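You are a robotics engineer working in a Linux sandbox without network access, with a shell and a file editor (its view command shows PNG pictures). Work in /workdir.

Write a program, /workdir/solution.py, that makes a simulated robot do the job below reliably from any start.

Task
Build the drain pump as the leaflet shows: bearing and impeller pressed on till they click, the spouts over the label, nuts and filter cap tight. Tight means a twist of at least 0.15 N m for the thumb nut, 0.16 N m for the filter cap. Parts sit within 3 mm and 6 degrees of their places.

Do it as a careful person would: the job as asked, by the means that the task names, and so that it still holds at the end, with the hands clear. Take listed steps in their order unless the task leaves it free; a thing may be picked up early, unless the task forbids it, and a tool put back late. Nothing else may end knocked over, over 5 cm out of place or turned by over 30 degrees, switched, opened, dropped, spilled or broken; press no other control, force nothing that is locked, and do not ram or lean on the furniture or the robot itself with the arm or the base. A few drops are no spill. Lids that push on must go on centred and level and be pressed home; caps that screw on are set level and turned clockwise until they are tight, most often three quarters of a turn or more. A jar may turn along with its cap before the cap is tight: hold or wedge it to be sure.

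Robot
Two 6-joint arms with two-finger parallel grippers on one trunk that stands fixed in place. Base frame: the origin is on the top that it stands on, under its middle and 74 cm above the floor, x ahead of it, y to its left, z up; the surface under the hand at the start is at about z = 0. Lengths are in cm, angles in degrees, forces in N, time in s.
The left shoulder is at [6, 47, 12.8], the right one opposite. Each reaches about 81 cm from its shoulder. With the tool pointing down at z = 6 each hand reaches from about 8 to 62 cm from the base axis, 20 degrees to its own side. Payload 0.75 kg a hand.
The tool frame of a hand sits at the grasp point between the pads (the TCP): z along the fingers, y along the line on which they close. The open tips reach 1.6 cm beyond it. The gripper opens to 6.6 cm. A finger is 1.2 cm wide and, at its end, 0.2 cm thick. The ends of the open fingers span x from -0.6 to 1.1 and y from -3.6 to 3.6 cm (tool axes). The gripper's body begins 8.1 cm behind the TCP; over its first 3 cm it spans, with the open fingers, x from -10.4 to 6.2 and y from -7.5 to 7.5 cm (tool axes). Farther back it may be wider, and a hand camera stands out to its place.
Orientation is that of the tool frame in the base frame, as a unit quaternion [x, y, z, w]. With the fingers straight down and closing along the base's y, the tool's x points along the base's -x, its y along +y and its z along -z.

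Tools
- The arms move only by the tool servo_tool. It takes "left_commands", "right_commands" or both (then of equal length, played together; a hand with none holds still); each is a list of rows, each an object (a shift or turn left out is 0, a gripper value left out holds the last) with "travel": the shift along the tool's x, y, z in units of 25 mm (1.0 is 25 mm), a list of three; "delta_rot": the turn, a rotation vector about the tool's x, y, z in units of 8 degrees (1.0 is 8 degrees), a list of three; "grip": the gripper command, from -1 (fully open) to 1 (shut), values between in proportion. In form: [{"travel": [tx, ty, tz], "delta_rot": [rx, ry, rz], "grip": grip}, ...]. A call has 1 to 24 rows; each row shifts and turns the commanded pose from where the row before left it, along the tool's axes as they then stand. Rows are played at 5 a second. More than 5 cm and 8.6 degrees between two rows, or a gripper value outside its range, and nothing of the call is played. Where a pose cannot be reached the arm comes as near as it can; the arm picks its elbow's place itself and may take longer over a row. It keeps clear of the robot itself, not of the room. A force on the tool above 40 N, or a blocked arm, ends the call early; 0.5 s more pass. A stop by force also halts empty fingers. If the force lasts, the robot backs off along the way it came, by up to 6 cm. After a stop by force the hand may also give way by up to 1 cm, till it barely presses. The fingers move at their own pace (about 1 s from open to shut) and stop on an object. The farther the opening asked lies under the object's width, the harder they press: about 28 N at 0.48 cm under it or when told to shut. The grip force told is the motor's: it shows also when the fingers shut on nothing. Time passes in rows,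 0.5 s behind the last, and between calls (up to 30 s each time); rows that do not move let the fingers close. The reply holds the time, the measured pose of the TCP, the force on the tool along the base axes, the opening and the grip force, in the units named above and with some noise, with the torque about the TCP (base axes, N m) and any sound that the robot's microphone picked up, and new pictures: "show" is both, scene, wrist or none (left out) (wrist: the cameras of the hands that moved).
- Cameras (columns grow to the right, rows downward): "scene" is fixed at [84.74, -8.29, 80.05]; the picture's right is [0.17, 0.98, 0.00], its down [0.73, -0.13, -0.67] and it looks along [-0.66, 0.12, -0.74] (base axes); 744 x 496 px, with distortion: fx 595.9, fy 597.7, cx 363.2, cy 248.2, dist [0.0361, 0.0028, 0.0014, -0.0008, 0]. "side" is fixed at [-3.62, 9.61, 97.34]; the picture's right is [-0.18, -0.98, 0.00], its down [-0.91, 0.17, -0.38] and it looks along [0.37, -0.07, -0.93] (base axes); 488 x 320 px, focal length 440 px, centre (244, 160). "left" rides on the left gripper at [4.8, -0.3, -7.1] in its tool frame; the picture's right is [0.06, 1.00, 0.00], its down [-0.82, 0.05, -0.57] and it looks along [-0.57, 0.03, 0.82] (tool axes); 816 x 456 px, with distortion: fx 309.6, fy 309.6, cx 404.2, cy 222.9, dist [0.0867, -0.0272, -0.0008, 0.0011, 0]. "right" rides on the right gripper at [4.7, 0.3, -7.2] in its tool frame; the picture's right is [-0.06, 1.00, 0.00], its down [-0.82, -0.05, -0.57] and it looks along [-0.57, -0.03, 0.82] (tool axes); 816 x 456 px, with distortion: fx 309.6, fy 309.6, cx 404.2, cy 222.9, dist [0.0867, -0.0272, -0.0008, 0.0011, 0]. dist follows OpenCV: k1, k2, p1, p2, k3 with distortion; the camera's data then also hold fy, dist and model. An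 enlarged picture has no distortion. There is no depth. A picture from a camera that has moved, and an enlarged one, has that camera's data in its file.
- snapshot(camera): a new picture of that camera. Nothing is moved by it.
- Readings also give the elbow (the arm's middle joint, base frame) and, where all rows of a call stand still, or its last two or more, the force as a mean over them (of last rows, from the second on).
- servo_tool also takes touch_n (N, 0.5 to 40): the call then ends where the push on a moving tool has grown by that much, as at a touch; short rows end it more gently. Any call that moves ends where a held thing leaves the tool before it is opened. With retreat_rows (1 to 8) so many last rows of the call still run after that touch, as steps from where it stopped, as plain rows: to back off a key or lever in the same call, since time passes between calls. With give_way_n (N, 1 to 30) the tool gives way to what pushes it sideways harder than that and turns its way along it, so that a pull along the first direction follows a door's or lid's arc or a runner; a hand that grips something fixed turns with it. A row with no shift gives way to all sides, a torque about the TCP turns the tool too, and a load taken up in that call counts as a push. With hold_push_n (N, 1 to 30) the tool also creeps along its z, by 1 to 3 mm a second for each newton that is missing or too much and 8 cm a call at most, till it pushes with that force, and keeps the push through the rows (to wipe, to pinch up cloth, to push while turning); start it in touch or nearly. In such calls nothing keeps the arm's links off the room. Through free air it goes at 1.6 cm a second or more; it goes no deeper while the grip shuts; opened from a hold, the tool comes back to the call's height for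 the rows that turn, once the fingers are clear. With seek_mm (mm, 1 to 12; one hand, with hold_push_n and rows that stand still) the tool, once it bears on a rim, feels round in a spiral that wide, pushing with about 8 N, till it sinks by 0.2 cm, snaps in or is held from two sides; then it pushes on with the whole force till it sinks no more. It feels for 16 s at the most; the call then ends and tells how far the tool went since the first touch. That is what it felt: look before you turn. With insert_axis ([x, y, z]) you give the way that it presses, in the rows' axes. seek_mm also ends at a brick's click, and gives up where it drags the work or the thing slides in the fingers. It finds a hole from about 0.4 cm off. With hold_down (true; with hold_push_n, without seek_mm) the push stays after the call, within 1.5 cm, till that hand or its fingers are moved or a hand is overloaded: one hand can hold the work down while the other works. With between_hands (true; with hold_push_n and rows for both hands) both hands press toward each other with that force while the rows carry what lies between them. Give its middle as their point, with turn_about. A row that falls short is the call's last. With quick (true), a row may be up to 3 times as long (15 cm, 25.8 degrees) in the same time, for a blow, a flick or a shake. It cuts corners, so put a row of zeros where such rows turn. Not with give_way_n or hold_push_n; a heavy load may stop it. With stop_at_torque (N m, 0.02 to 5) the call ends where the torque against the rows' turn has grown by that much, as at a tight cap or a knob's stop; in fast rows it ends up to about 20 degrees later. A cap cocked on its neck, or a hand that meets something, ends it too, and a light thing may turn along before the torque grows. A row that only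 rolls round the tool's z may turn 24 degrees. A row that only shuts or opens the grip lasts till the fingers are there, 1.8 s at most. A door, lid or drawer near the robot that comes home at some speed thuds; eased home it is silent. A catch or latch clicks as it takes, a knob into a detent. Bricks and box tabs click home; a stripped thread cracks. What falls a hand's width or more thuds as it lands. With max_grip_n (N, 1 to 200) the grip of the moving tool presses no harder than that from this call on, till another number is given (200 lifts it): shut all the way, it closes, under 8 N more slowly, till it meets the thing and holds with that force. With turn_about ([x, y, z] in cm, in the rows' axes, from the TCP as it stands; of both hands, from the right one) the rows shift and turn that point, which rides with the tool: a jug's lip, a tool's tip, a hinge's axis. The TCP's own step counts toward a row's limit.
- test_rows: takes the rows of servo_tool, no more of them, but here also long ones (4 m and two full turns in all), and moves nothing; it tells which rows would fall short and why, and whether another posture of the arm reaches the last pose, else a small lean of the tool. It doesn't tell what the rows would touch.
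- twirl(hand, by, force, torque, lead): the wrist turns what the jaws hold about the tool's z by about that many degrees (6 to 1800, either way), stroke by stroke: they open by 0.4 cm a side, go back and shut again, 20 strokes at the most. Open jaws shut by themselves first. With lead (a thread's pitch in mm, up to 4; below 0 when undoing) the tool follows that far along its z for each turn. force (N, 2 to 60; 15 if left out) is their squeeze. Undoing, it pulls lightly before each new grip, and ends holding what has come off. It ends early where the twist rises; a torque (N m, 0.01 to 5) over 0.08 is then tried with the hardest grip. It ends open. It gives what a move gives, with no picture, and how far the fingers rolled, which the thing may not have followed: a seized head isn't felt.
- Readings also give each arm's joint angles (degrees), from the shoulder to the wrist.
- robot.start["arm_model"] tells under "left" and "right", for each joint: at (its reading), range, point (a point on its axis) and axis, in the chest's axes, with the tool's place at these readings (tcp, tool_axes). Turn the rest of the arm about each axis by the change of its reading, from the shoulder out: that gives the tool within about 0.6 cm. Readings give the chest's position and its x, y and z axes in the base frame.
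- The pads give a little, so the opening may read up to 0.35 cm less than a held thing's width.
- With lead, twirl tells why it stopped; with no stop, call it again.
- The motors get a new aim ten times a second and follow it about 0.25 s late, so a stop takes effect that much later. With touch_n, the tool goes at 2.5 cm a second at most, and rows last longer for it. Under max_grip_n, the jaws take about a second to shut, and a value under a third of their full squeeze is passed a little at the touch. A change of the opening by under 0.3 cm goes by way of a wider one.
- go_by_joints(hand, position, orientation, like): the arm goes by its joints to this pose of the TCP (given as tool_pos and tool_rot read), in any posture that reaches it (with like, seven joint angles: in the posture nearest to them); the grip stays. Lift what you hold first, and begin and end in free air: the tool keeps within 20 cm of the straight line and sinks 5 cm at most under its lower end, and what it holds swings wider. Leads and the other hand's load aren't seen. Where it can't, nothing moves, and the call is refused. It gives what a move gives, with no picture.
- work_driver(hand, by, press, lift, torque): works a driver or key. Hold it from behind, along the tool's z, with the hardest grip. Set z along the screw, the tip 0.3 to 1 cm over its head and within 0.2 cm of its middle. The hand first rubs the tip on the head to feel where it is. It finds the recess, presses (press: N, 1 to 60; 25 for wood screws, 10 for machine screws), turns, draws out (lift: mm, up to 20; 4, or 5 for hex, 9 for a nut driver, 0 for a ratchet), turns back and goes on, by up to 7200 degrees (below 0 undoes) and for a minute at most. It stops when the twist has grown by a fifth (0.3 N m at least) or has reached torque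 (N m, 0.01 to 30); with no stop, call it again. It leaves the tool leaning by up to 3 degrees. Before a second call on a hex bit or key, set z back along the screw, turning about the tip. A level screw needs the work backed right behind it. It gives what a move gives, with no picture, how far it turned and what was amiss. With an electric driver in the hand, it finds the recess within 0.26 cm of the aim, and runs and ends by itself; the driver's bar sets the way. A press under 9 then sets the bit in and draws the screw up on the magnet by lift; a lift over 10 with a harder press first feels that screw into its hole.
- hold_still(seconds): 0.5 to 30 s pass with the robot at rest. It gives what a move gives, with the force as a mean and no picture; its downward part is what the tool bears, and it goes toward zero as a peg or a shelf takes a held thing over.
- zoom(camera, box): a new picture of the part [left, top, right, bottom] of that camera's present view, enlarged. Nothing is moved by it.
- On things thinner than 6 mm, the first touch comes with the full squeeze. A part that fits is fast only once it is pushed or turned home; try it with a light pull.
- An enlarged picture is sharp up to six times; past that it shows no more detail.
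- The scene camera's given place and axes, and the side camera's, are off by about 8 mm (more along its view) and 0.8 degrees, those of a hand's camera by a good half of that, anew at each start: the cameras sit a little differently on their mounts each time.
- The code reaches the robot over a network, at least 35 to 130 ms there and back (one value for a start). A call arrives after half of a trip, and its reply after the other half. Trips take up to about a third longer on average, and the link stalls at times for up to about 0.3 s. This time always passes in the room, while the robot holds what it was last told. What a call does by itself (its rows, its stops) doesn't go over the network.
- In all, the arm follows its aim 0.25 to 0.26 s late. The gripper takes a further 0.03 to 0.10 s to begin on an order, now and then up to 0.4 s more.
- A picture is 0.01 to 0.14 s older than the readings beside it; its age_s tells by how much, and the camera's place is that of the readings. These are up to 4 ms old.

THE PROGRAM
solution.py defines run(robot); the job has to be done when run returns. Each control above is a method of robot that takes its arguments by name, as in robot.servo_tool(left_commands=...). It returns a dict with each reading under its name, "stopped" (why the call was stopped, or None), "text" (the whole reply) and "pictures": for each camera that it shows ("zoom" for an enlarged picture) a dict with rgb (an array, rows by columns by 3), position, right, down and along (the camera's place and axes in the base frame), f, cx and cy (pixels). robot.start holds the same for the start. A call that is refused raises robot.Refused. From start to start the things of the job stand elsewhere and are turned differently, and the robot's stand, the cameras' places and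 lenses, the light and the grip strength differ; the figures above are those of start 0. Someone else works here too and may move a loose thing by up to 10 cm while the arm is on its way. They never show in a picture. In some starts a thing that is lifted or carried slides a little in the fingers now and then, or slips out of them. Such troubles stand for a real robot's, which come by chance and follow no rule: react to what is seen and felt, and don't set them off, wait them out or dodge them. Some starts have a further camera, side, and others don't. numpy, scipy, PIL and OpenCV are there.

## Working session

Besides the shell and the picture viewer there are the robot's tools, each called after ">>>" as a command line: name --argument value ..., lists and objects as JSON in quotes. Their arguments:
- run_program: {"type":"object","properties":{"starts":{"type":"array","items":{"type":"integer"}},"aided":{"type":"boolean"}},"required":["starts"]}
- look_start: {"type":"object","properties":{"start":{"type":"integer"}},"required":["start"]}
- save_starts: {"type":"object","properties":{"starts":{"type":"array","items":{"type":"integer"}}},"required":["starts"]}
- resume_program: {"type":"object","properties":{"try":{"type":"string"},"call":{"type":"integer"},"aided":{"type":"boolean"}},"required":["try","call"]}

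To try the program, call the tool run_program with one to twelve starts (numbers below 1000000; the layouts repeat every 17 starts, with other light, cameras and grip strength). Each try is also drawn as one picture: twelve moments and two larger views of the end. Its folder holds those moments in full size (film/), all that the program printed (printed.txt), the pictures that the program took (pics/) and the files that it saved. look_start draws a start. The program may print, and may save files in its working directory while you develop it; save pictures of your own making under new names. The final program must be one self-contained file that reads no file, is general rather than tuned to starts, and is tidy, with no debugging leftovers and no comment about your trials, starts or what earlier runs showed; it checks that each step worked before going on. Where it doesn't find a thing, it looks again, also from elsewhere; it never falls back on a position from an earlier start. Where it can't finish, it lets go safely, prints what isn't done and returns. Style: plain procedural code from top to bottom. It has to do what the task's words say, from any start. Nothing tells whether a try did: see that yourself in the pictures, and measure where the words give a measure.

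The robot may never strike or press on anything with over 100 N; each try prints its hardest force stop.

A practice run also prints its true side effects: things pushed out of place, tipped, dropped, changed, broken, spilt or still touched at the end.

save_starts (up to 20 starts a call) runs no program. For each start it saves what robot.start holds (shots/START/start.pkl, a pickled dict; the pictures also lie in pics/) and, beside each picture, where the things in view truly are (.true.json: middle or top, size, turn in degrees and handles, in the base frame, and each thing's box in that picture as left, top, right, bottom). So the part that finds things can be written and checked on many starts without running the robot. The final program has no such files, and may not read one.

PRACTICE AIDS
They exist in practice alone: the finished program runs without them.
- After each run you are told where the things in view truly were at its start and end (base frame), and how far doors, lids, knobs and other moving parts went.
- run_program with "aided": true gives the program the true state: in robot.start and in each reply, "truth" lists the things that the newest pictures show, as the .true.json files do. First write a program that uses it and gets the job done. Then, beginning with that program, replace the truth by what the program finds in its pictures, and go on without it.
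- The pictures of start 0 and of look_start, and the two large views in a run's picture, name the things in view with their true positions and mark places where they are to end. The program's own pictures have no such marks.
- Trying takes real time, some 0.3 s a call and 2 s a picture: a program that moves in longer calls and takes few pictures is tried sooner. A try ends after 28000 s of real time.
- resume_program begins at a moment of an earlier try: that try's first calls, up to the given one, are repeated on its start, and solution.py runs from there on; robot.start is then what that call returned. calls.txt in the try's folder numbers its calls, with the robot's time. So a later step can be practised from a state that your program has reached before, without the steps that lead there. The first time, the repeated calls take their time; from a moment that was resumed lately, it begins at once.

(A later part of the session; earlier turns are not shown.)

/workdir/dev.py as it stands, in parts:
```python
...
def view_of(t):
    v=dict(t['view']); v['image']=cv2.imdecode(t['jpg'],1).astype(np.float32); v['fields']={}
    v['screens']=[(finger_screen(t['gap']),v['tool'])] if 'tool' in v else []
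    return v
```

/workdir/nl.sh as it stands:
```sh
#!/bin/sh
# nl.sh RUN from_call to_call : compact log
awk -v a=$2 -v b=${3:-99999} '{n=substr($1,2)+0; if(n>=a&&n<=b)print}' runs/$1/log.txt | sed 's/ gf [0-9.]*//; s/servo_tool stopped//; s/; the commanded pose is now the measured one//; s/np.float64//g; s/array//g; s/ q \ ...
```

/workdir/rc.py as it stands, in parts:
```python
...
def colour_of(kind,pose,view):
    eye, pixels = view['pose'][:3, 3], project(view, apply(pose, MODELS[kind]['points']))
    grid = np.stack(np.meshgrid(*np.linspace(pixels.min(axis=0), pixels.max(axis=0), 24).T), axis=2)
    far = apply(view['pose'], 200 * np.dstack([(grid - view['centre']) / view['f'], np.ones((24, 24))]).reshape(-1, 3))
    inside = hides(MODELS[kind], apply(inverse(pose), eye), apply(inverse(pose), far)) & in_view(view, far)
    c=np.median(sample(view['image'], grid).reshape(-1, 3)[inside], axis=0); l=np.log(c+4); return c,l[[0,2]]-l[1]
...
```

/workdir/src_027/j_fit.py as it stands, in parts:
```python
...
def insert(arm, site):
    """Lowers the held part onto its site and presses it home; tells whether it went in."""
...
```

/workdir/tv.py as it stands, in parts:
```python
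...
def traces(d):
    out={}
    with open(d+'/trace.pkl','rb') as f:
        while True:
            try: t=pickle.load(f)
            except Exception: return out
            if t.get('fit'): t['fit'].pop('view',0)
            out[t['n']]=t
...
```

```bash
cd /workdir; sed '/CHECKPOINT motor/q' runs/027_start78/log.txt | grep "impeller\|CHECK" | sed 's/  */ /g' | cut -c1-140; echo;  sed '/CHECKPOINT motor/q' runs/027_start72/log.txt | grep -A1 "rotor\|CHECK" | grep "rotor\|rivals\|CHECK" | sed 's/  */ /g' | cut -c1-140
```

```text
[20 10s] #009 lead impeller s=0.61 p=0.59 n=366 [25.92 14.86 0.89] tilt 0.7
[46 37s] #035 rough impeller s=0.77 p=0.81 n=409 [24.08 13.41 0.7 ] tilt 0.1 d [-1.84 -1.45 -0.19 0.69 -0.43 0.12]
[47 37s] #036 impeller s=0.78 p=0.82 n=408 [24.08 13.41 0.69] tilt 0.3 d [-1.84 -1.45 -0.2 0.78 -0.55 0.18]
[50 37s] LOSE impeller [23.96 13.46 0.9 ]
[87 118s] #062 lead impeller s=0.54 p=0.56 n=264 [22.68 11.64 1.68] tilt 35.7
[89 156s] #065 rough impeller s=0.28 p=0.26 n=403 [23.7 13.61 1.55] tilt 16.8 d [ 1.01 1.97 -0.14 5.77 -21.19 0.5 ]
[90 156s] #066 impeller s=0.76 p=0.80 n=406 [23.84 13.31 0.8 ] tilt 0.0 d [ 1.16 1.67 -0.89 20.63 -29.15 -0.38]
[95 156s] #071 anew impeller s=0.74 p=0.79 n=418 [23.97 13.33 0.82] tilt 0.1
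[99 167s] #074 rough impeller s=0.78 p=0.81 n=410 [23.97 13.32 0.86] tilt 0.2 d [ 0. -0. 0.04 0.1 0.21 90.16]
[100 167s] #075 impeller s=0.78 p=0.81 n=410 [23.96 13.32 0.86] tilt 0.3 d [-0. -0.01 0.04 0.12 0.26 90.15]
[149 300s] CHECKPOINT motor real 913 cpu 450

[20 10s] #012 lead rotor s=0.37 p=0.39 n=227 [22.65 2.37 1.06] tilt 5.1
[20 10s] #013 lead rotor s=0.41 p=0.39 n=227 [41.32 -1.57 1. ] tilt 3.7
[20 10s] #014 lead rotor s=0.34 p=0.37 n=227 [34.43 -8.3 1.09] tilt 4.5
[44 50s] #033 rough rotor s=0.22 p=0.21 n=226 [25.79 6.68 1.06] tilt 5.0 d [ 3.14 4.31 0. -0.52 0.22 2.24]
[45 50s] rivals 0.20 0.18
[45 50s] #034 rotor s=0.23 p=0.20 n=226 [26.37 6.67 1.09] tilt 5.2 d [ 3.72 4.31 0.03 -0.5 0.53 2.84]
[50 50s] #039 anew rotor s=0.31 p=0.36 n=178 [26.28 1.1 1.64] tilt 88.1
[52 57s] #040 rough rotor s=0.21 p=0.18 n=206 [26.76 -0.77 3.21] tilt 87.3 d [ 0.48 -1.87 1.57 0.1 0.82 1.02]
[53 57s] rivals 0.18 0.19
[53 57s] #041 rotor s=0.21 p=0.19 n=203 [23.23 -0.96 3.38] tilt 92.5 d [ -3.05 -2.06 1.74 6.71 -0.26 177.46]
[56 57s] #044 anew rotor s=0.36 p=0.39 n=224 [21.76 3.37 2.19] tilt 3.2
[58 64s] #045 rough rotor s=0.22 p=0.19 n=226 [24.6 6.93 1.83] tilt 3.3 d [ 2.84 3.57 -0.36 0.33 -1.38 -3.05]
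[59 64s] rivals 0.17 0.17
[59 64s] #046 rotor s=0.20 p=0.17 n=226 [24.43 7.39 1.57] tilt 3.2 d [ 2.67 4.03 -0.62 0.2 -1.55 -3.68]
[62 64s] LOSE rotor [21.76 3.37 2.19]
[66 68s] #052 rough rotor s=0.22 p=0.18 n=225 [40.9 0.46 1.2 ] tilt 3.9 d [-0.42 2.03 0.2 0.15 0.22 0.11]
[67 68s] rivals 0.22 0.20
[67 68s] #053 rotor s=0.21 p=0.22 n=226 [40.63 -0.19 0.99] tilt 4.2 d [-0.68 1.38 -0.01 0.49 0.34 -0.59]
[70 68s] LOSE rotor [41.32 -1.57 1. ]
[77 82s] #060 lead rotor s=0.36 p=0.38 n=198 [44.18 6.48 1.59] tilt 79.8
[80 103s] #061 rough rotor s=0.28 p=0.25 n=193 [44.36 7.29 1.25] tilt 64.7 d [ 0.18 0.82 -0.34 14.56 -6.13 4.58]
[81 103s] rivals 0.25 0.24
[81 103s] #062 rotor s=0.28 p=0.25 n=187 [44.33 7.3 1.25] tilt 63.3 d [ 0.15 0.82 -0.34 15.99 -6.14 4.39]
[83 103s] LOSE rotor [44.18 6.48 1.59]
[96 115s] #066 lead rotor s=0.75 p=0.69 n=227 [30.55 45.73 0.68] tilt 0.3
[96 115s] #067 lead rotor s=0.42 p=0.36 n=227 [ 19.16 -23.96 0.8 ] tilt 1.5
[104 133s] #073 rough rotor s=0.86 p=0.86 n=227 [31.22 45.88 0.93] tilt 0.4 d [ 0.67 0.15 0.24 -0.25 -0.01 -0.04]
[105 133s] rivals 0.85 0.68
[105 133s] #074 rotor s=0.87 p=0.85 n=227 [31.2 45.9 0.97] tilt 0.4 d [ 0.65 0.17 0.28 -0.28 -0.07 -0.04]
[108 139s] CHECKPOINT motor real 325 cpu 65
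```

```bash
cd /workdir; sed '/CHECKPOINT motor/q' runs/027_start78/log.txt | grep -v "rough\|rivals\|cell\|fingers" | sed 's/  */ /g; s/ d \[.*//; s/ s=[0-9.]*//' | cut -c1-100 | awk 'NR<=34 || /lead|LOSE|VISIT/' ; W=170 ./nl.sh 027_start65 0 700 | sed -n '/CHECKPOINT filter/,/FASTENED/p' | grep -v "cell\|rivals\|rough" | cut -c1-135 | sed 's/ T \[.*//' | head -70 | awk 'NR<14 || NR>45'
```

```text
[20 10s] #005 lead motor p=0.72 n=824 [ 20.24 -21.79 0.68] tilt 0.4
[20 10s] #006 lead housing p=0.84 n=664 [ 40.69 -17.04 0.6 ] tilt 0.5
[20 10s] #007 lead ring p=0.82 n=278 [34.47 16.15 1.38] tilt 0.6
[20 10s] #008 lead filter p=0.70 n=604 [39.5 35.18 1.16] tilt 0.1
[20 10s] #009 lead impeller p=0.59 n=366 [25.92 14.86 0.89] tilt 0.7
[20 10s] #010 lead bearing p=0.68 n=307 [36.37 26.93 0.78] tilt 0.1
[20 10s] #011 lead collar p=0.85 n=228 [24.76 12.45 0.67] tilt 0.9
[20 10s] #012 lead rotor p=0.81 n=226 [45.81 -2.28 0.78] tilt 1.2
[20 10s] #013 lead nut p=0.75 n=298 [25.49 -9.47 0.88] tilt 0.7
[20 10s] #014 lead nut p=0.74 n=299 [18.39 -0.79 0.58] tilt 0.3
[21 23s] VISIT right [ 20.19 -21.73 3.92] [ 17.82 -33.6 18.29]
[23 23s] #016 motor p=0.66 n=971 [ 16.48 -22.73 1.16] tilt 2.1
[25 23s] #018 nut p=0.50 n=291 [21.05 -9.83 1.08] tilt 2.7
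[26 28s] VISIT right [ 41.81 -17.04 4.2 ] [ 32.64 -24.86 17.68]
[28 28s] #020 housing p=0.80 n=642 [ 38.72 -18.62 1. ] tilt 0.6
[30 28s] #022 rotor p=0.76 n=226 [42.59 -3.81 0.99] tilt 0.4
[32 28s] #024 nut p=0.82 n=301 [ 23.06 -12.09 1.14] tilt 0.5
[34 28s] #026 nut p=0.63 n=108 [17. -3.16 1.46] tilt 1.2
[36 34s] VISIT left [34.48 16.15 1.63] [28.43 26.52 17.54]
[38 34s] #028 ring p=0.85 n=277 [32.89 14.29 2.22] tilt 179.4
[40 34s] #030 filter p=0.65 n=532 [37.58 34.08 1.25] tilt 0.3
[42 34s] #032 bearing p=0.80 n=314 [34.25 25.18 0.94] tilt 0.5
[43 37s] VISIT left [25.93 14.86 1.58] [22.54 21.11 17.29]
[44 37s] #033 ring p=0.86 n=277 [32.49 14.52 1.57] tilt 0.3
[45 37s] #034 filter p=0.63 n=558 [37.5 33.93 1.09] tilt 0.1
[47 37s] #036 impeller p=0.82 n=408 [24.08 13.41 0.69] tilt 0.3
[48 37s] #037 bearing p=0.84 n=311 [34.08 25.11 0.98] tilt 0.2
[49 37s] #038 collar
[50 37s] LOSE impeller [23.96 13.46 0.9 ]
[51 47s] VISIT left [23.96 13.46 1.9 ] [14.61 20.97 17.89]
[57 47s] #045 lead nut p=0.55 n=302 [22.98 9.57 0.25] tilt 52.2
[58 79s] VISIT left [22.8 10.23 0.78] [19.39 16.28 16.8 ]
[59 79s] #046 bearing p=0.85 n=312 [34.03 25.11 1.01] tilt 0.0
[60 79s] #047 collar
[65 79s] LOSE nut [22.87 9.88 -0.61]
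[66 86s] VISIT left [23. 5. 1.9] [17.62 9.56 17.58]
[70 86s] #056 lead nut p=0.48 n=274 [21.5 10.71 3.57] tilt 169.8
[71 118s] VISIT left [21.65 10.76 2.71] [18.15 16.86 17.98]
[77 118s] LOSE nut [21.5 10.71 3.57]
[87 118s] #062 lead impeller p=0.56 n=264 [22.68 11.64 1.68] tilt 35.7
[87 118s] #063 lead cap p=0.50 n=423 [ 27.07 -40.12 0.61] tilt 0.3
[87 118s] #064 lead cap p=0.48 n=331 [ 20.24 -22.34 3.5 ] tilt 91.1
[88 156s] VISIT left [23.01 11.87 2.24] [21.02 23.67 17.79]
[96 167s] VISIT left [23.96 13.33 1.51] [18.45 17.79 17.14]
[103 173s] VISIT right [ 27.07 -40.11 2.51] [ 20.91 -42.53 18. ]
[106 177s] VISIT left [13. 25. 1.6] [11.02 36.99 17.52]
[110 193s] VISIT right [23. -5. 1.9] [ 21.24 -17.15 17.2 ]
[114 206s] VISIT left [43. 15. 1.9] [33.59 22.73 17.31]
[117 214s] VISIT left [43. 5. 1.9] [37.08 15.61 17.52]
[121 231s] VISIT right [13. -5. 1.6] [ 10.95 -17.09 16.97]
[125 246s] VISIT left [23. 35. 1.9] [17.83 39.61 17.61]
[128 254s] VISIT left [33. 35. 1.9] [26.24 37.27 17.28]
[133 267s] VISIT right [ 33. -15. 1.9] [ 27.43 -19.66 17.06]
[136 274s] VISIT right [ 43. -15. 1.9] [ 37.61 -19.36 17.57]
[139 285s] VISIT left [43. 45. 1.9] [37.47 49.42 17.35]
[141 292s] VISIT right [ 23. -25. 1.9] [ 19.6 -31. 17.32]
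[143 298s] VISIT right [ 33. -25. 1.9] [ 27.51 -29.5 17.47]
[146 298s] #102 lead nut p=0.66 n=300 [ 36.77 -30.33 0.49] tilt 1.2
[147 300s] VISIT right [ 36.79 -30.32 1.35] [ 31.37 -34.87 17.44]
[499 866s] CHECKPOINT filter real 1675 cpu 70
[499 866s] FIT filter left lean 0.00
[501 872s] #188 filter s=0.33 p=0.24 n=257 [14.55 15.11 0.47] tilt 2.4 d [-0.23 -0.08 0.63 -1.19 0.51 1.21]
[503 872s] #190 filter s=0.34 p=0.31 n=175 [13.59 14.57 -0.55] tilt 14.3 d [-1.19 -0.62 -0.4 -6.01 11.66 1.93]
[503 872s] LOSE filter [14.77 15.19 -0.16]
[504 876s] VISIT left [14.77 15.19 1.6 ] [13.41 22.11 17.56]
[509 876s] #196 lead filter s=0.75 p=0.80 n=526 [15.96 15.34 0.69] tilt 18.6
[510 892s] VISIT left [15.25 15.35 2.79] [17.41 27.02 17.83]
[512 892s] #198 filter s=0.70 p=0.75 n=551 [15.98 15.41 0.73] tilt 18.7 d [ 0.03 0.07 0.04 0.53 -0.1 -0.09]
[512 892s] RELOCATE filter left 2.56 lean 10.00 tool tilt 25.60 to 0
[514 896s] #199 filter s=0.83 p=0.73 n=159 [15.81 15.19 0.68] tilt 18.3 d [-0.18 -0.21 -0.06 -0.47 0.43 -0.29]
[516 899s] down [14.65 15.24 4.3 ] left [14.62 15.28 4.24] axis [-22.72 -8.18] gap 2.55 F [-1.4, -1.6, 5.0]
[517 900s] shut left [14.62 15.23 4.23] axis [-23.17 -7.84] gap 0.39 F [-1.5, -4.1, 5.1]
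[570 973s] #213 pump s=0.74 p=0.74 n=254 [24.52 3.02 0.9 ] tilt 0.1 d [-0.05 -0.12 0. 0.02 -0.07 1.06]
[571 973s] #214 fitted cap s=0.62 p=0.58 n=415 [24.5 2.99 12.65] tilt 0.3 d [ -0.01 -0.02 -0.05 -0.29 0.36 133.8 ]
[571 973s] MISFIT cap felt True seen (([-0.02, -0.01, -0.05]), (0.3))
[578 988s] trimmed [24.44 3.15 15.6 ] left [24.4 3.26 15.62] axis [0.65 0.05] gap 6.61 F [0.9, -3.9, 2.7]
[579 990s] straddle [24.44 3.15 13.5 ] left [24.4 3.29 15.33] axis [-0.13 1.11] gap 6.58 F [0.9, 2.9, 23.7]
[583 994s] #215 pump s=0.17 p=0.18 n=270 [24.1 2.48 0.9 ] tilt 0.9 d [-0.41 -0.53 0. -0.37 0.88 0.22]
[585 994s] #217 pump s=0.44 p=0.45 n=412 [23.67 0.36 0.85] tilt 0.2 d [-0.84 -2.66 -0.05 0.05 0.24 14.05]
[586 994s] #218 fitted cap s=0.64 p=0.66 n=421 [23.72 0.34 12.6 ] tilt 0.1 d [ 0.03 -0.03 0.81 0.01 -0.05 138.72]
[586 994s] FASTENED cap False (([ 0.01, -0.04, 0.81]), (0.1))
```

```bash
cd /workdir; for r in 66 76; do W=170 ./nl.sh 027_start$r 0 700 | grep -v "cell\|rivals\|rough" | grep -B3 -A7 MISSED | sed 's/ T \[.*//' | cut -c1-140; echo; done; cat > /tmp/c.py <<'E'
import sys,glob; sys.path.insert(0,'.')
from rc import *
for run in sorted(glob.glob('runs/02[57]_start*')):
    T=traces(run); o={}
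    for t in T.values():
        k=t['name'].split()[-1]
        if k in('collar','nut','bearing') and t['fit'] and t['fit']['proof']>.7 and t['name'] in (k,'lead '+k):
            v=view_of(t); cam='S' if 'tool' not in t['view'] else 'H'
            o.setdefault(k+cam,[]).append(colour_of(k,t['fit']['pose'],v)[1])
    print(run[9:],*['%s %s %s'%(k,np.min(v,0),np.max(v,0)) for k,v in sorted(o.items()) if k in('collarH','nutH')], *['%s %s'%(k,v[0]) for k,v in sorted(o.items()) if k in('collarS',)])
E
python /tmp/c.py | sed 's/  */ /g';  C=2 S=.5 G=1 python tv.py 027_start78 38 45
```

```text
[317 474s] FIT nut right lean 0.00
[320 482s] #127 nut s=0.83 p=0.82 n=303 [ 16.95 -27.85 1.06] tilt 0.1 d [ 0.04 0.21 -0.17 0.26 -0.06 0. ]
[322 485s] down [ 16.94 -27.92 1.62] right [ 17.02 -28.07 1.58] axis [ 0.06 -0.07] gap 3.78 F [-1.4, 1.0, 2.6]
[323 486s] MISSED right [ 17.04 -28.03 1.56] axis [ 0.03 -0.23] gap 0.00 F [1.2, -0.3, 2.7]
[326 492s] VISIT right [ 16.94 -27.92 1.84] [ 13.37 -33.93 17.6 ]
[327 492s] #128 nut s=0.84 p=0.82 n=286 [ 17.57 -14.39 1.07] tilt 0.3 d [-0.04 -0.21 0.16 -0.45 -0.24 -0.17]
[329 492s] #130 nut s=0.18 p=0.14 n=299 [ 17.08 -28.76 1.11] tilt 11.6 d [ 0.14 -0.84 0.14 -2.83 -11.18 -0.35]
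[330 492s] LOSE nut [ 16.94 -27.92 0.97]
[331 498s] VISIT right [ 16.94 -27.92 1.6 ] [ 19.03 -39.79 17.19]
[337 498s] #137 lead nut s=0.84 p=0.71 n=203 [ 19.88 -35.24 1.25] tilt 3.3
[338 503s] VISIT right [ 19.89 -35.2 2.12] [ 13.28 -37.46 17.89]

[144 211s] FIT impeller left lean 0.00
[146 217s] #077 impeller s=0.77 p=0.78 n=390 [43.46 2.31 1.01] tilt 0.4 d [ 0.03 -0.05 0.12 -0.26 -0.35 -0.35]
[150 222s] down [43.47 2.31 1.49] left [43.33 2.44 1.23] axis [ 0.19 -0.25] gap 3.24 F [4.8, -5.3, -1.8]
[151 224s] MISSED left [43.3 2.43 1.32] axis [-0.13 -0.4 ] gap 2.07 F [4.5, -4.3, -0.5]
[154 231s] VISIT left [43.47 2.32 1.58] [38.11 7. 17.9 ]
[156 231s] #079 impeller s=0.80 p=0.84 n=424 [43.06 2.58 0.91] tilt 0.1 d [-0.41 0.26 0.02 -0.01 0.08 5.28]
[156 231s] FIT impeller left lean 0.00
[158 235s] #080 impeller s=0.78 p=0.81 n=414 [43.2 2.51 0.97] tilt 0.2 d [ 0.13 -0.06 0.07 -0.06 0.19 -0.16]
[162 240s] down [43.15 2.53 1.49] left [43.21 2.39 1.57] axis [-0.37 0.19] gap 3.17 F [1.2, -1.7, 3.0]
[163 241s] shut left [43.15 2.48 1.45] axis [-0.26 -0.21] gap 1.56 F [0.3, 0.7, 5.9]
[166 246s] #081 held impeller s=0.70 p=0.76 n=315 [23.02 -1.29 9.65] tilt 1.6 d [ 0.01 -0.07 0.05 0.9 -0.03 -0.22]

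start51 nutH [-0.16 -0.11] [-0.04 -0.04]
start52 collarH [ 0.12 -0.79] [ 0.21 -0.42] nutH [-0.23 -0.15] [-0.05 -0.03] collarS [ 0.09 -0.45]
start53 collarH [ 0.05 -0.62] [ 0.14 -0.41] nutH [-0.22 -0.12] [-0.06 -0.04] collarS [ 0.09 -0.27]
start54 collarH [ 0.1 -0.31] [ 0.11 -0.17] nutH [-0.23 -0.05] [-0.04 0. ] collarS [ 0.12 -0.27]
start55 collarH [ 0.09 -0.4 ] [ 0.12 -0.3 ] nutH [-0.3 -0.16] [-0.06 0.01] collarS [ 0.19 -0.58]
start56 collarH [ 0.12 -0.39] [ 0.14 -0.34] nutH [-0.21 -0.08] [ 0. -0.02] collarS [ 0.11 -0.36]
start57 collarH [ 0.02 -0.56] [ 0.1 -0.31] nutH [-0.3 -0.15] [-0.06 -0. ] collarS [ 0.09 -0.25]
start58 collarH [ 0.11 -0.33] [ 0.11 -0.33] nutH [-0.19 -0.09] [-0.08 -0.04] collarS [ 0.07 -0.39]
start59 collarH [-0.01 -0.57] [ 0.14 -0.49] nutH [-0.17 -0.14] [-0. -0.] collarS [ 0.17 -0.39]
start60 collarH [ 0.1 -0.31] [ 0.11 -0.28] nutH [-0.2 -0.09] [-0.05 -0.02] collarS [ 0.13 -0.41]
start61 nutH [-0.21 -0.12] [ 0.01 -0.02] collarS [ 0.09 -0.37]
start62 collarH [ 0.1 -0.32] [ 0.14 -0.31] nutH [-0.2 -0.06] [-0.06 -0.02] collarS [ 0.13 -0.27]
start63 collarH [-0.03 -0.43] [ 0.08 -0.11] nutH [-0.22 -0. ] [-0. 0.05] collarS [ 0.04 -0.32]
start64 collarH [-0.04 -0.54] [ 0.15 -0.3 ] nutH [-0.22 -0.09] [-0.01 0. ] collarS [ 0.1 -0.42]
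start65 collarH [ 0.07 -0.97] [ 0.28 -0.38] nutH [-0.13 -0.16] [-0.02 -0.08] collarS [ 0.12 -0.41]
start66 collarH [ 0.1 -0.78] [ 0.17 -0.3 ] nutH [-0.21 -0.08] [-0.12 0. ] collarS [ 0.1 -0.38]
start67 collarH [ 0.15 -0.73] [ 0.18 -0.39] nutH [-0.13 -0.18] [-0.01 -0.12] collarS [ 0.09 -0.33]
start68 collarH [ 0.13 -0.44] [ 0.16 -0.33] nutH [-0.15 -0.1 ] [-0.02 -0.04] collarS [ 0.05 -0.38]
start70 collarH [ 0. -0.51] [ 0.09 -0.22] nutH [-0.18 -0.07] [-0.06 0.03] collarS [ 0.06 -0.32]
start72 collarH [ 0.05 -0.34] [ 0.05 -0.34] nutH [-0.41 -0.18] [0. 0.02] collarS [ 0.17 -0.73]
start73 collarH [-0. -0.46] [ 0.12 -0.32] nutH [-0.24 -0.07] [0. 0.]
start76 collarH [ 0.13 -0.35] [ 0.13 -0.35] nutH [-0.19 -0.12] [-0.1 -0.04] collarS [ 0.06 -0.36]
start77 collarH [ 0.07 -0.63] [ 0.22 -0.23] nutH [-0.18 -0.2 ] [ 0.01 -0.05] collarS [ 0.1 -0.29]
start78 collarH [-0.21 -0.66] [ 0.08 -0.15] nutH [-0.29 -0.04] [0.02 0.03] collarS [ 0.18 -0.47]
```

View /workdir/pics/m.png

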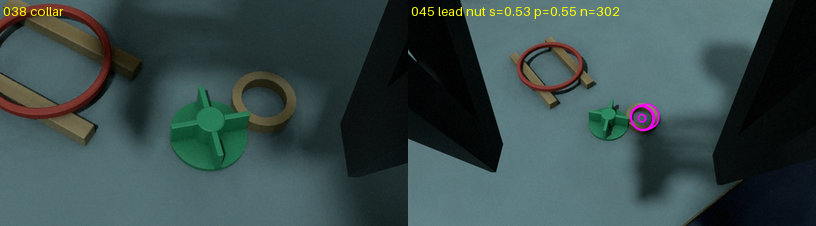

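```bash
cd /workdir; ls; wc -l src/*.py; cat build.sh
```

```text
a.pkl
b.pkl
build.sh
cal.pkl
cs.py
dev.py
dimfit.py
ds.pkl
ds.py
ds2.pkl
ds2.py
ds3.py
ds4.py
ds5.pkl
ds5.py
ds6.py
ds7.py
ed.py
exp
hs.py
ins.py
lg.sh
mock.py
mont.py
motor_fit.pkl
mv.py
nl.sh
nutv.py
old
ov.py
pics
pmodels.py
rc.py
resume.sh
rp.py
rt.py
rt2.py
rt3.py
rt4.py
runs
shots
shrink.py
solution.py
sp.py
src
src_020
src_022
src_023
src_024
src_025
src_026
src_027
st.py
start0
t1.py
t10.py
t11.py
t12.py
t13.py
t14.py
t2.py
t3.py
t4.py
t5.py
t6.py
t7.py
t8.py
t9.py
tv.py
two.py
yaw.py
    90 src/a_head.py
   112 src/b_geom.py
    94 src/c_models.py
   232 src/d_fit.py
   185 src/e_arm.py
   285 src/f_see.py
   122 src/g_room.py
   273 src/h_find.py
   303 src/i_hand.py
   311 src/j_fit.py
    69 src/k_main.py
    67 src/trace.py
  2143 total
#!/bin/sh
# build.sh [exp] : dev build ; build.sh final : clean build
cd /workdir
if [ "$1" = final ]; then cat src/[a-k]_*.py | grep -v '# DEV$' > solution.py
else cat src/[a-k]_*.py src/trace.py ${1:+exp/$1.py} > solution.py; fi
python -c "import ast;ast.parse(open('solution.py').read())" && wc -l solution.py
```

```bash
cd /workdir; cat src/a_head.py src/b_geom.py src/c_models.py
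```

```text
"""Builds the drain pump: rotor, bearing, impeller, seal ring, housing, thumb nuts, filter and cap.

Every part is located by fitting a 3-D model of its edges to the pictures. Lengths are in cm, angles in degrees;
a pose is a 4 x 4 matrix.
"""
from functools import partial

import cv2
import numpy as np
from scipy.ndimage import gaussian_filter1d
from scipy.spatial import ConvexHull, KDTree
from scipy.spatial.transform import Rotation

UP = np.array([0.0, 0.0, 1.0])


# ---------------------------------------------------------------- poses

def shift(x=0.0, y=0.0, z=0.0):
    pose = np.eye(4)
    pose[:3, 3] = x, y, z
    return pose


def turn(axis, degrees):
    i, j = {'x': (1, 2), 'y': (2, 0), 'z': (0, 1)}[axis]
    pose = np.eye(4)
    pose[i, i] = pose[j, j] = np.cos(np.radians(degrees))
    pose[j, i] = np.sin(np.radians(degrees))
    pose[i, j] = -pose[j, i]
    return pose


def unit(vector):
    return np.asarray(vector, float) / (np.linalg.norm(vector, axis=-1, keepdims=True) + 1e-12)


def inverse(pose):
    result = np.eye(4)
    result[:3, :3] = pose[:3, :3].T
    result[:3, 3] = -pose[:3, :3].T @ pose[:3, 3]
    return result


def apply(pose, points):
    return np.asarray(points, float) @ pose[:3, :3].T + pose[:3, 3]


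def nudged(pose, step):
    """The pose shifted by step[:3] and turned about its own origin by the rotation vector step[3:] (radians)."""
    result = pose.copy()
    result[:3, :3] = Rotation.from_rotvec(step[3:]).as_matrix() @ pose[:3, :3]
    result[:3, 3] += step[:3]
    return result


def step_between(start, end):
    return np.r_[end[:3, 3] - start[:3, 3], Rotation.from_matrix(end[:3, :3] @ start[:3, :3].T).as_rotvec()]


def cross_matrix(v):
    return np.array([[0, -v[2], v[1]], [v[2], 0, -v[0]], [-v[1], v[0], 0.0]])


def wrapped(angle, period=360.0):
    return (angle + period / 2) % period - period / 2


def angle_between(a, b):
    return np.degrees(np.arctan2(np.linalg.norm(np.cross(a, b)), np.dot(a, b)))


def heading(vector):
    return np.degrees(np.arctan2(vector[1], vector[0]))


def tilt(pose):
    return angle_between(pose[:3, 2], UP)


def swung(pose, old, new):
    """The pose turned about its origin by the least rotation that takes the direction old to new."""
    return nudged(pose, np.r_[0, 0, 0, unit(np.cross(old, new)) * np.radians(angle_between(old, new))])


def spread(across, height, lean, spin):
    """Covariance of a pose from its standard deviations in cm and degrees."""
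    return np.diag(np.r_[across, across, height, np.radians([lean, lean, spin])] ** 2)


# ---------------------------------------------------------------- solids and their visible edges

def lathe(profile, place=np.eye(4), smooth=()):
    """A turned solid; the profile runs through (radius, height) with the material on its left."""
    return {'profile': np.array(profile, float), 'place': place, 'smooth': smooth}


def block(corners, place=np.eye(4), drawn=True):
    """The convex solid spanned by the corners, with its planes and its sharp edges."""
    points = apply(place, corners)
    hull = ConvexHull(points)
    edges = []
    for face, neighbours in enumerate(hull.neighbors):
        for other in neighbours:
            if drawn and other > face and hull.equations[face, :3] @ hull.equations[other, :3] < 0.85:
                edges.append(sorted(set(hull.simplices[face]) & set(hull.simplices[other])))
    return {'planes': np.unique(hull.equations.round(6), axis=0), 'edges': [points[edge] for edge in sorted(edges)],
            'corners': points}


def box(xs, ys, zs, place=np.eye(4), drawn=True):
    return block([(x, y, z) for x in xs for y in ys for z in zs], place, drawn)


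def fractions(length, spacing, least=1):
    count = max(least, int(round(length / spacing)))
    return (np.arange(count) + 0.5) / count


def make_model(solids, spacing):
    """Collects the solids and samples points and tangents along their sharp edges."""
    points, tangents = [np.zeros((0, 3))], [np.zeros((0, 3))]
    for solid in solids:
        for a, b in solid.get('edges', ()):
            along = fractions(np.linalg.norm(b - a), spacing)[:, None]
            points.append(a + along * (b - a))
            tangents.append(np.tile(unit(b - a), (len(along), 1)))
        for index, (radius, height) in enumerate(solid.get('profile', ())):
            closing = index > 0 and np.allclose(solid['profile'][0], (radius, height))
            if radius > 0 and index not in solid['smooth'] and not closing:
                angle = 2 * np.pi * fractions(2 * np.pi * radius, spacing, 12)
                cos, sin, zero = np.cos(angle), np.sin(angle), np.zeros(len(angle))
                points.append(apply(solid['place'], np.c_[radius * cos, radius * sin, zero + height]))
                tangents.append(np.c_[-sin, cos, zero] @ solid['place'][:3, :3].T)
    return {'solids': solids, 'spacing': spacing, 'points': np.vstack(points), 'tangents': np.vstack(tangents)}


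def hides(model, eye, points):
    """Which of the points (in the model's frame) the model hides from the eye."""
    hidden = np.zeros(len(points), bool)
    reach = np.linalg.norm(eye - points, axis=1, keepdims=True)
    rays = (eye - points) / reach
    with np.errstate(divide='ignore', invalid='ignore'):
        for solid in model['solids']:
            if 'planes' in solid:
                normals, offsets = solid['planes'][:, :3], solid['planes'][:, 3]
                rate = rays @ normals.T + 1e-12
                crossing = -(points @ normals.T + offsets + 0.004) / rate
                enter = np.where(rate < 0, crossing, 0).max(axis=1, initial=0)
                hidden |= enter < np.minimum(np.where(rate > 0, crossing, np.inf).min(axis=1), reach[:, 0])
            if 'profile' not in solid:
                continue
            p, d = apply(inverse(solid['place']), points), rays @ solid['place'][:3, :3]
            (r0, z0), (dr, dz) = solid['profile'][:-1].T, np.diff(solid['profile'], axis=0).T
            flat = np.abs(dz) < 1e-6
            slope = dr / np.where(flat, 1, dz)
            radius, growth = r0 + slope * (p[:, 2:] - z0), slope * d[:, 2:]
            a = d[:, :1] ** 2 + d[:, 1:2] ** 2 - growth ** 2
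            b = p[:, :1] * d[:, :1] + p[:, 1:2] * d[:, 1:2] - radius * growth
            root = np.sqrt(b * b - a * (p[:, :1] ** 2 + p[:, 1:2] ** 2 - radius ** 2))
            for sign in (-1, 1):
                t = np.where(flat, (z0 - p[:, 2:]) / d[:, 2:], (-b + sign * root) / a)
                r = np.hypot(p[:, :1] + t * d[:, :1], p[:, 1:2] + t * d[:, 1:2])
                along = np.where(flat, (r - r0) / dr, (p[:, 2:] + t * d[:, 2:] - z0) / dz)
                hidden |= ((t > 0.02) & (t < reach) & (along >= 0) & (along <= 1)).any(axis=1)
    return hidden


def outlines(model, eye):
    """Points and tangents where the turned surfaces curve out of sight."""
    points, tangents = [np.zeros((0, 3))], [np.zeros((0, 3))]
    for solid in model['solids']:
        if 'profile' not in solid:
            continue
        x, y, z = apply(inverse(solid['place']), eye)
        for (r0, z0), (r1, z1) in zip(solid['profile'][:-1], solid['profile'][1:]):
            if z1 - z0 < 0.15 or max(r0, r1) == 0:
                continue
            cosine = (r0 + (r1 - r0) / (z1 - z0) * (z - z0)) / max(np.hypot(x, y), 1e-6)
            for sign in (-1, 1) if abs(cosine) < 0.95 else ():
                angle = np.arctan2(y, x) + sign * np.arccos(cosine)
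                a, b = apply(solid['place'], [(r * np.cos(angle), r * np.sin(angle), h) for r, h in ((r0, z0), (r1, z1))])
                along = fractions(z1 - z0, model['spacing'])[:, None]
                points.append(a + along * (b - a))
                tangents.append(np.tile(unit(b - a), (len(along), 1)))
    return np.vstack(points), np.vstack(tangents)


def visible_edges(model, pose, view, screens=(), margin=3):
    """The model's edge points and tangents (its own frame) that the view shows past the screening (model, pose) pairs."""
    eye = apply(inverse(pose), view['pose'][:3, 3])
    points, tangents = (np.vstack(pair) for pair in zip((model['points'], model['tangents']), outlines(model, eye)))
    keep = np.abs((unit(eye - points) * tangents).sum(axis=1)) < 0.97
    if margin is not None:
        keep &= in_view(view, apply(pose, points), margin)
    points, tangents = points[keep], tangents[keep]
    for screen, place in [(model, pose), *screens]:
        keep = ~hides(screen, apply(inverse(place), view['pose'][:3, 3]), apply(inverse(place) @ pose, points))
        points, tangents = points[keep], tangents[keep]
    return points, tangents


# ---------------------------------------------------------------- the parts of the kit

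POST_CIRCLE = 5.6
POSTS = [turn('z', angle) @ shift(y=POST_CIRCLE) for angle in (0, 120, 240)]


def motor_solids():
    """The origin lies under the bore; the label faces -y."""
    corners = [(5.8, 6.2), (-5.8, 6.2), (-5.8, -4.0), (5.8, -4.0)]
    plate = [(x + 0.78 * np.cos(a), y + 0.78 * np.sin(a), z) for k, (x, y) in enumerate(corners)
             for a in np.radians(90 * k + np.arange(0, 91, 22.5)) for z in (0.03, 0.28)]
    solids = [block(plate),
              lathe([(0, 4.0), (3.7, 4.0), (3.7, 4.59), (2.7, 4.59), (2.7, 5.28), (2.58, 5.4), (2.39, 5.4), (2.39, 4.59),
                     (1.065, 4.59), (1.065, 0.4), (0, 0.4)], smooth=(9,)),
              box((-2.2, 2.2), (-2, 2), (0.3, 3.9), drawn=False),
              box((-3.1, 3.1), (-4.0, -1.2), (0.3, 3.4), drawn=False),
              box((-2.44, 2.44), (-4.78, -4.03), (0.3, 2.84))]
    for post in POSTS:
        solids.append(lathe([(0.59, 0.3), (0.59, 7.63), (0.293, 7.63), (0.293, 9.2), (0.193, 9.3), (0, 9.3)], post, (3,)))
        solids.append(box((-0.385, 0.385), (-2.0, -0.4), (4.02, 4.585), post))
    return solids


def housing_solids(place):
    """The spouts face -y."""
    solids = [lathe([(0, 0.06), (3.5, 0.06), (3.5, 3.33), (3.3, 3.5), (2.5, 3.5), (2.5, 7.59), (1.98, 7.59), (1.98, 3.5),
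                     (1.25, 3.5), (1.25, 0.5), (0, 0.5)], place, (3, 7, 9))]
    for post in (place @ post for post in POSTS):
        solids.append(lathe([(0.354, 3.1), (1.005, 3.1), (1.005, 3.47), (0.354, 3.47), (0.354, 3.1)], post))
        solids.append(box((-0.79, 0.79), (-2.5, -0.6), (3.105, 3.465), post))
        solids.append(box((-0.76, 0.76), (-2.5, -0.6), (3.05, 3.52), post, drawn=False))
    for height, radius, end in ((5.1, 1.4, 6.2), (1.8, 1.0, 6.77)):
        solids.append(lathe([(radius, 2.2), (radius, end - 0.62), (radius + 0.12, end - 0.6), (radius, end),
                             (radius - 0.21, end), (radius - 0.21, 2.2)], place @ shift(z=height) @ turn('x', 90),
                            (0, 1, 5)))
    return solids


MODELS = {
    'motor': make_model(motor_solids(), 0.25),
    'rotor': make_model([lathe([(0, 0.03), (0.945, 0.03), (0.945, 3.55), (0.298, 3.56), (0.298, 6.12), (0.208, 6.2),
                                (0, 6.2)], smooth=(4,))], 0.1),
    'bearing': make_model([lathe([(0.33, 0), (1.0, 0), (1.0, 0.36), (1.395, 0.36), (1.395, 1.12), (1.315, 1.2),
                                  (0.33, 1.2), (0.33, 0)])], 0.08),
    'impeller': make_model([lathe([(0, 1.2), (0.33, 0.03), (1.7, 0.03), (1.7, 0.285), (0.6, 0.285), (0.6, 1.57), (0, 1.57)])]
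                           + [box((0.4, 1.695), (-0.113, 0.113), (0.285, 1.51), turn('z', a)) for a in (0, 90, 180, 270)], 0.1),
    'ring': make_model([lathe([(2.755, 0.07), (3.1, 0.07), (3.1, 0.43), (2.755, 0.43), (2.755, 0.07)])], 0.2),
    'housing': make_model(housing_solids(shift()), 0.2),
    'nut': make_model([lathe([(0.33, 0.05), (0.7, 0), (0.7, 0.4), (1.1, 0.4), (1.1, 1.52), (1.02, 1.6), (0.33, 1.6),
                              (0.33, 0.05)])], 0.07),
    'filter': make_model([lathe([(0, 0), (1.7, 0), (1.905, 0.21), (0, 0.21)]), lathe([(1.75, 3.5), (1.75, 0.2)], smooth=(0, 1)),
                          {'edges': [apply(turn('z', angle), [(1.885, y, 0.35), (1.885, y, 3.5)])
                                     for angle in range(0, 360, 30) for y in (-0.145, 0.145)]},
                          lathe([(0, 3.5), (1.905, 3.5), (1.905, 3.76), (1.85, 3.81), (0, 3.81)], smooth=(3,)),
                          box((-1.075, 1.075), (-0.233, 0.233), (3.81, 5.18))], 0.14),
    'cap': make_model([lathe([(0, 2.4), (2.58, 0.05), (2.895, 0.05), (2.895, 2.68), (2.775, 2.8), (0, 2.8)]),
                       box((-2.115, 2.115), (-0.385, 0.385), (2.8, 3.88))], 0.15),
    'collar': make_model([lathe([(0.99, 0), (1.405, 0), (1.405, 0.7), (0.99, 0.7), (0.99, 0)])], 0.1),
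    'pump': make_model(motor_solids() + housing_solids(shift(z=4.56)), 0.25),
}
SYMMETRY = {'motor': 360, 'rotor': 0, 'bearing': 0, 'impeller': 90, 'ring': 0, 'housing': 360, 'nut': 0, 'filter': 180,
            'cap': 180, 'collar': 0, 'pump': 360}
# The ranges of log(red / green) and log(blue / green); parts that aren't listed are grey.
GREY = ((-0.5, 0.25), (-0.4, 0.3))
COLOURS = {'bearing': ((-0.15, 0.7), (-3.0, -0.5)), 'impeller': ((-2.5, -0.4), (-1.5, -0.1)), 'ring': ((0.15, 2.2), (-0.8, 0.2)),
           'filter': ((-1.8, -0.25), (0.2, 1.2)), 'collar': ((0.0, 0.45), (-0.85, -0.18))}
TIP = np.array([0.3, 0.0, 1.6])


def finger_corners(gap, side, length):
    """A finger's near and far, inner and outer corners at a length behind its tip, in the tool frame."""
    return [(x, side * (gap / 2 + y), TIP[2] - length) for x in (TIP[0] + 0.515 + 0.19 * length, TIP[0] - 0.515 - 0.355 * length)
            for y in (0.097 * length, 0.08 + 0.47 * length)]


def finger_outline(gap):
    """The finger edges that stand out against the board in the hand's own camera."""
    edges = []
    for side in (-1, 1):
        tip, back = np.array(finger_corners(gap, side, 0)), np.array(finger_corners(gap, side, 3))
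        edges += [(tip[0], tip[2]), (tip[1], back[1]), (tip[2], back[2])]
    return make_model([{'edges': edges}], 0.1)


def finger_screen(gap):
    """What the fingers hide from the hand's own camera."""
    solids = []
    for side in (-1, 1):
        solids.append(block(finger_corners(gap - 0.08, side, -0.06) + finger_corners(gap, side, 7.5), shift(x=0.03), False))
        solids.append(block([(x, side * (gap / 2 + y), z) for x, z in ((1.5, -2.0), (2.6, -3.6), (2.6, -7.5), (-2, -7.5))
                             for y in (0.5, 5)], drawn=False))
    return make_model(solids, 1)
```

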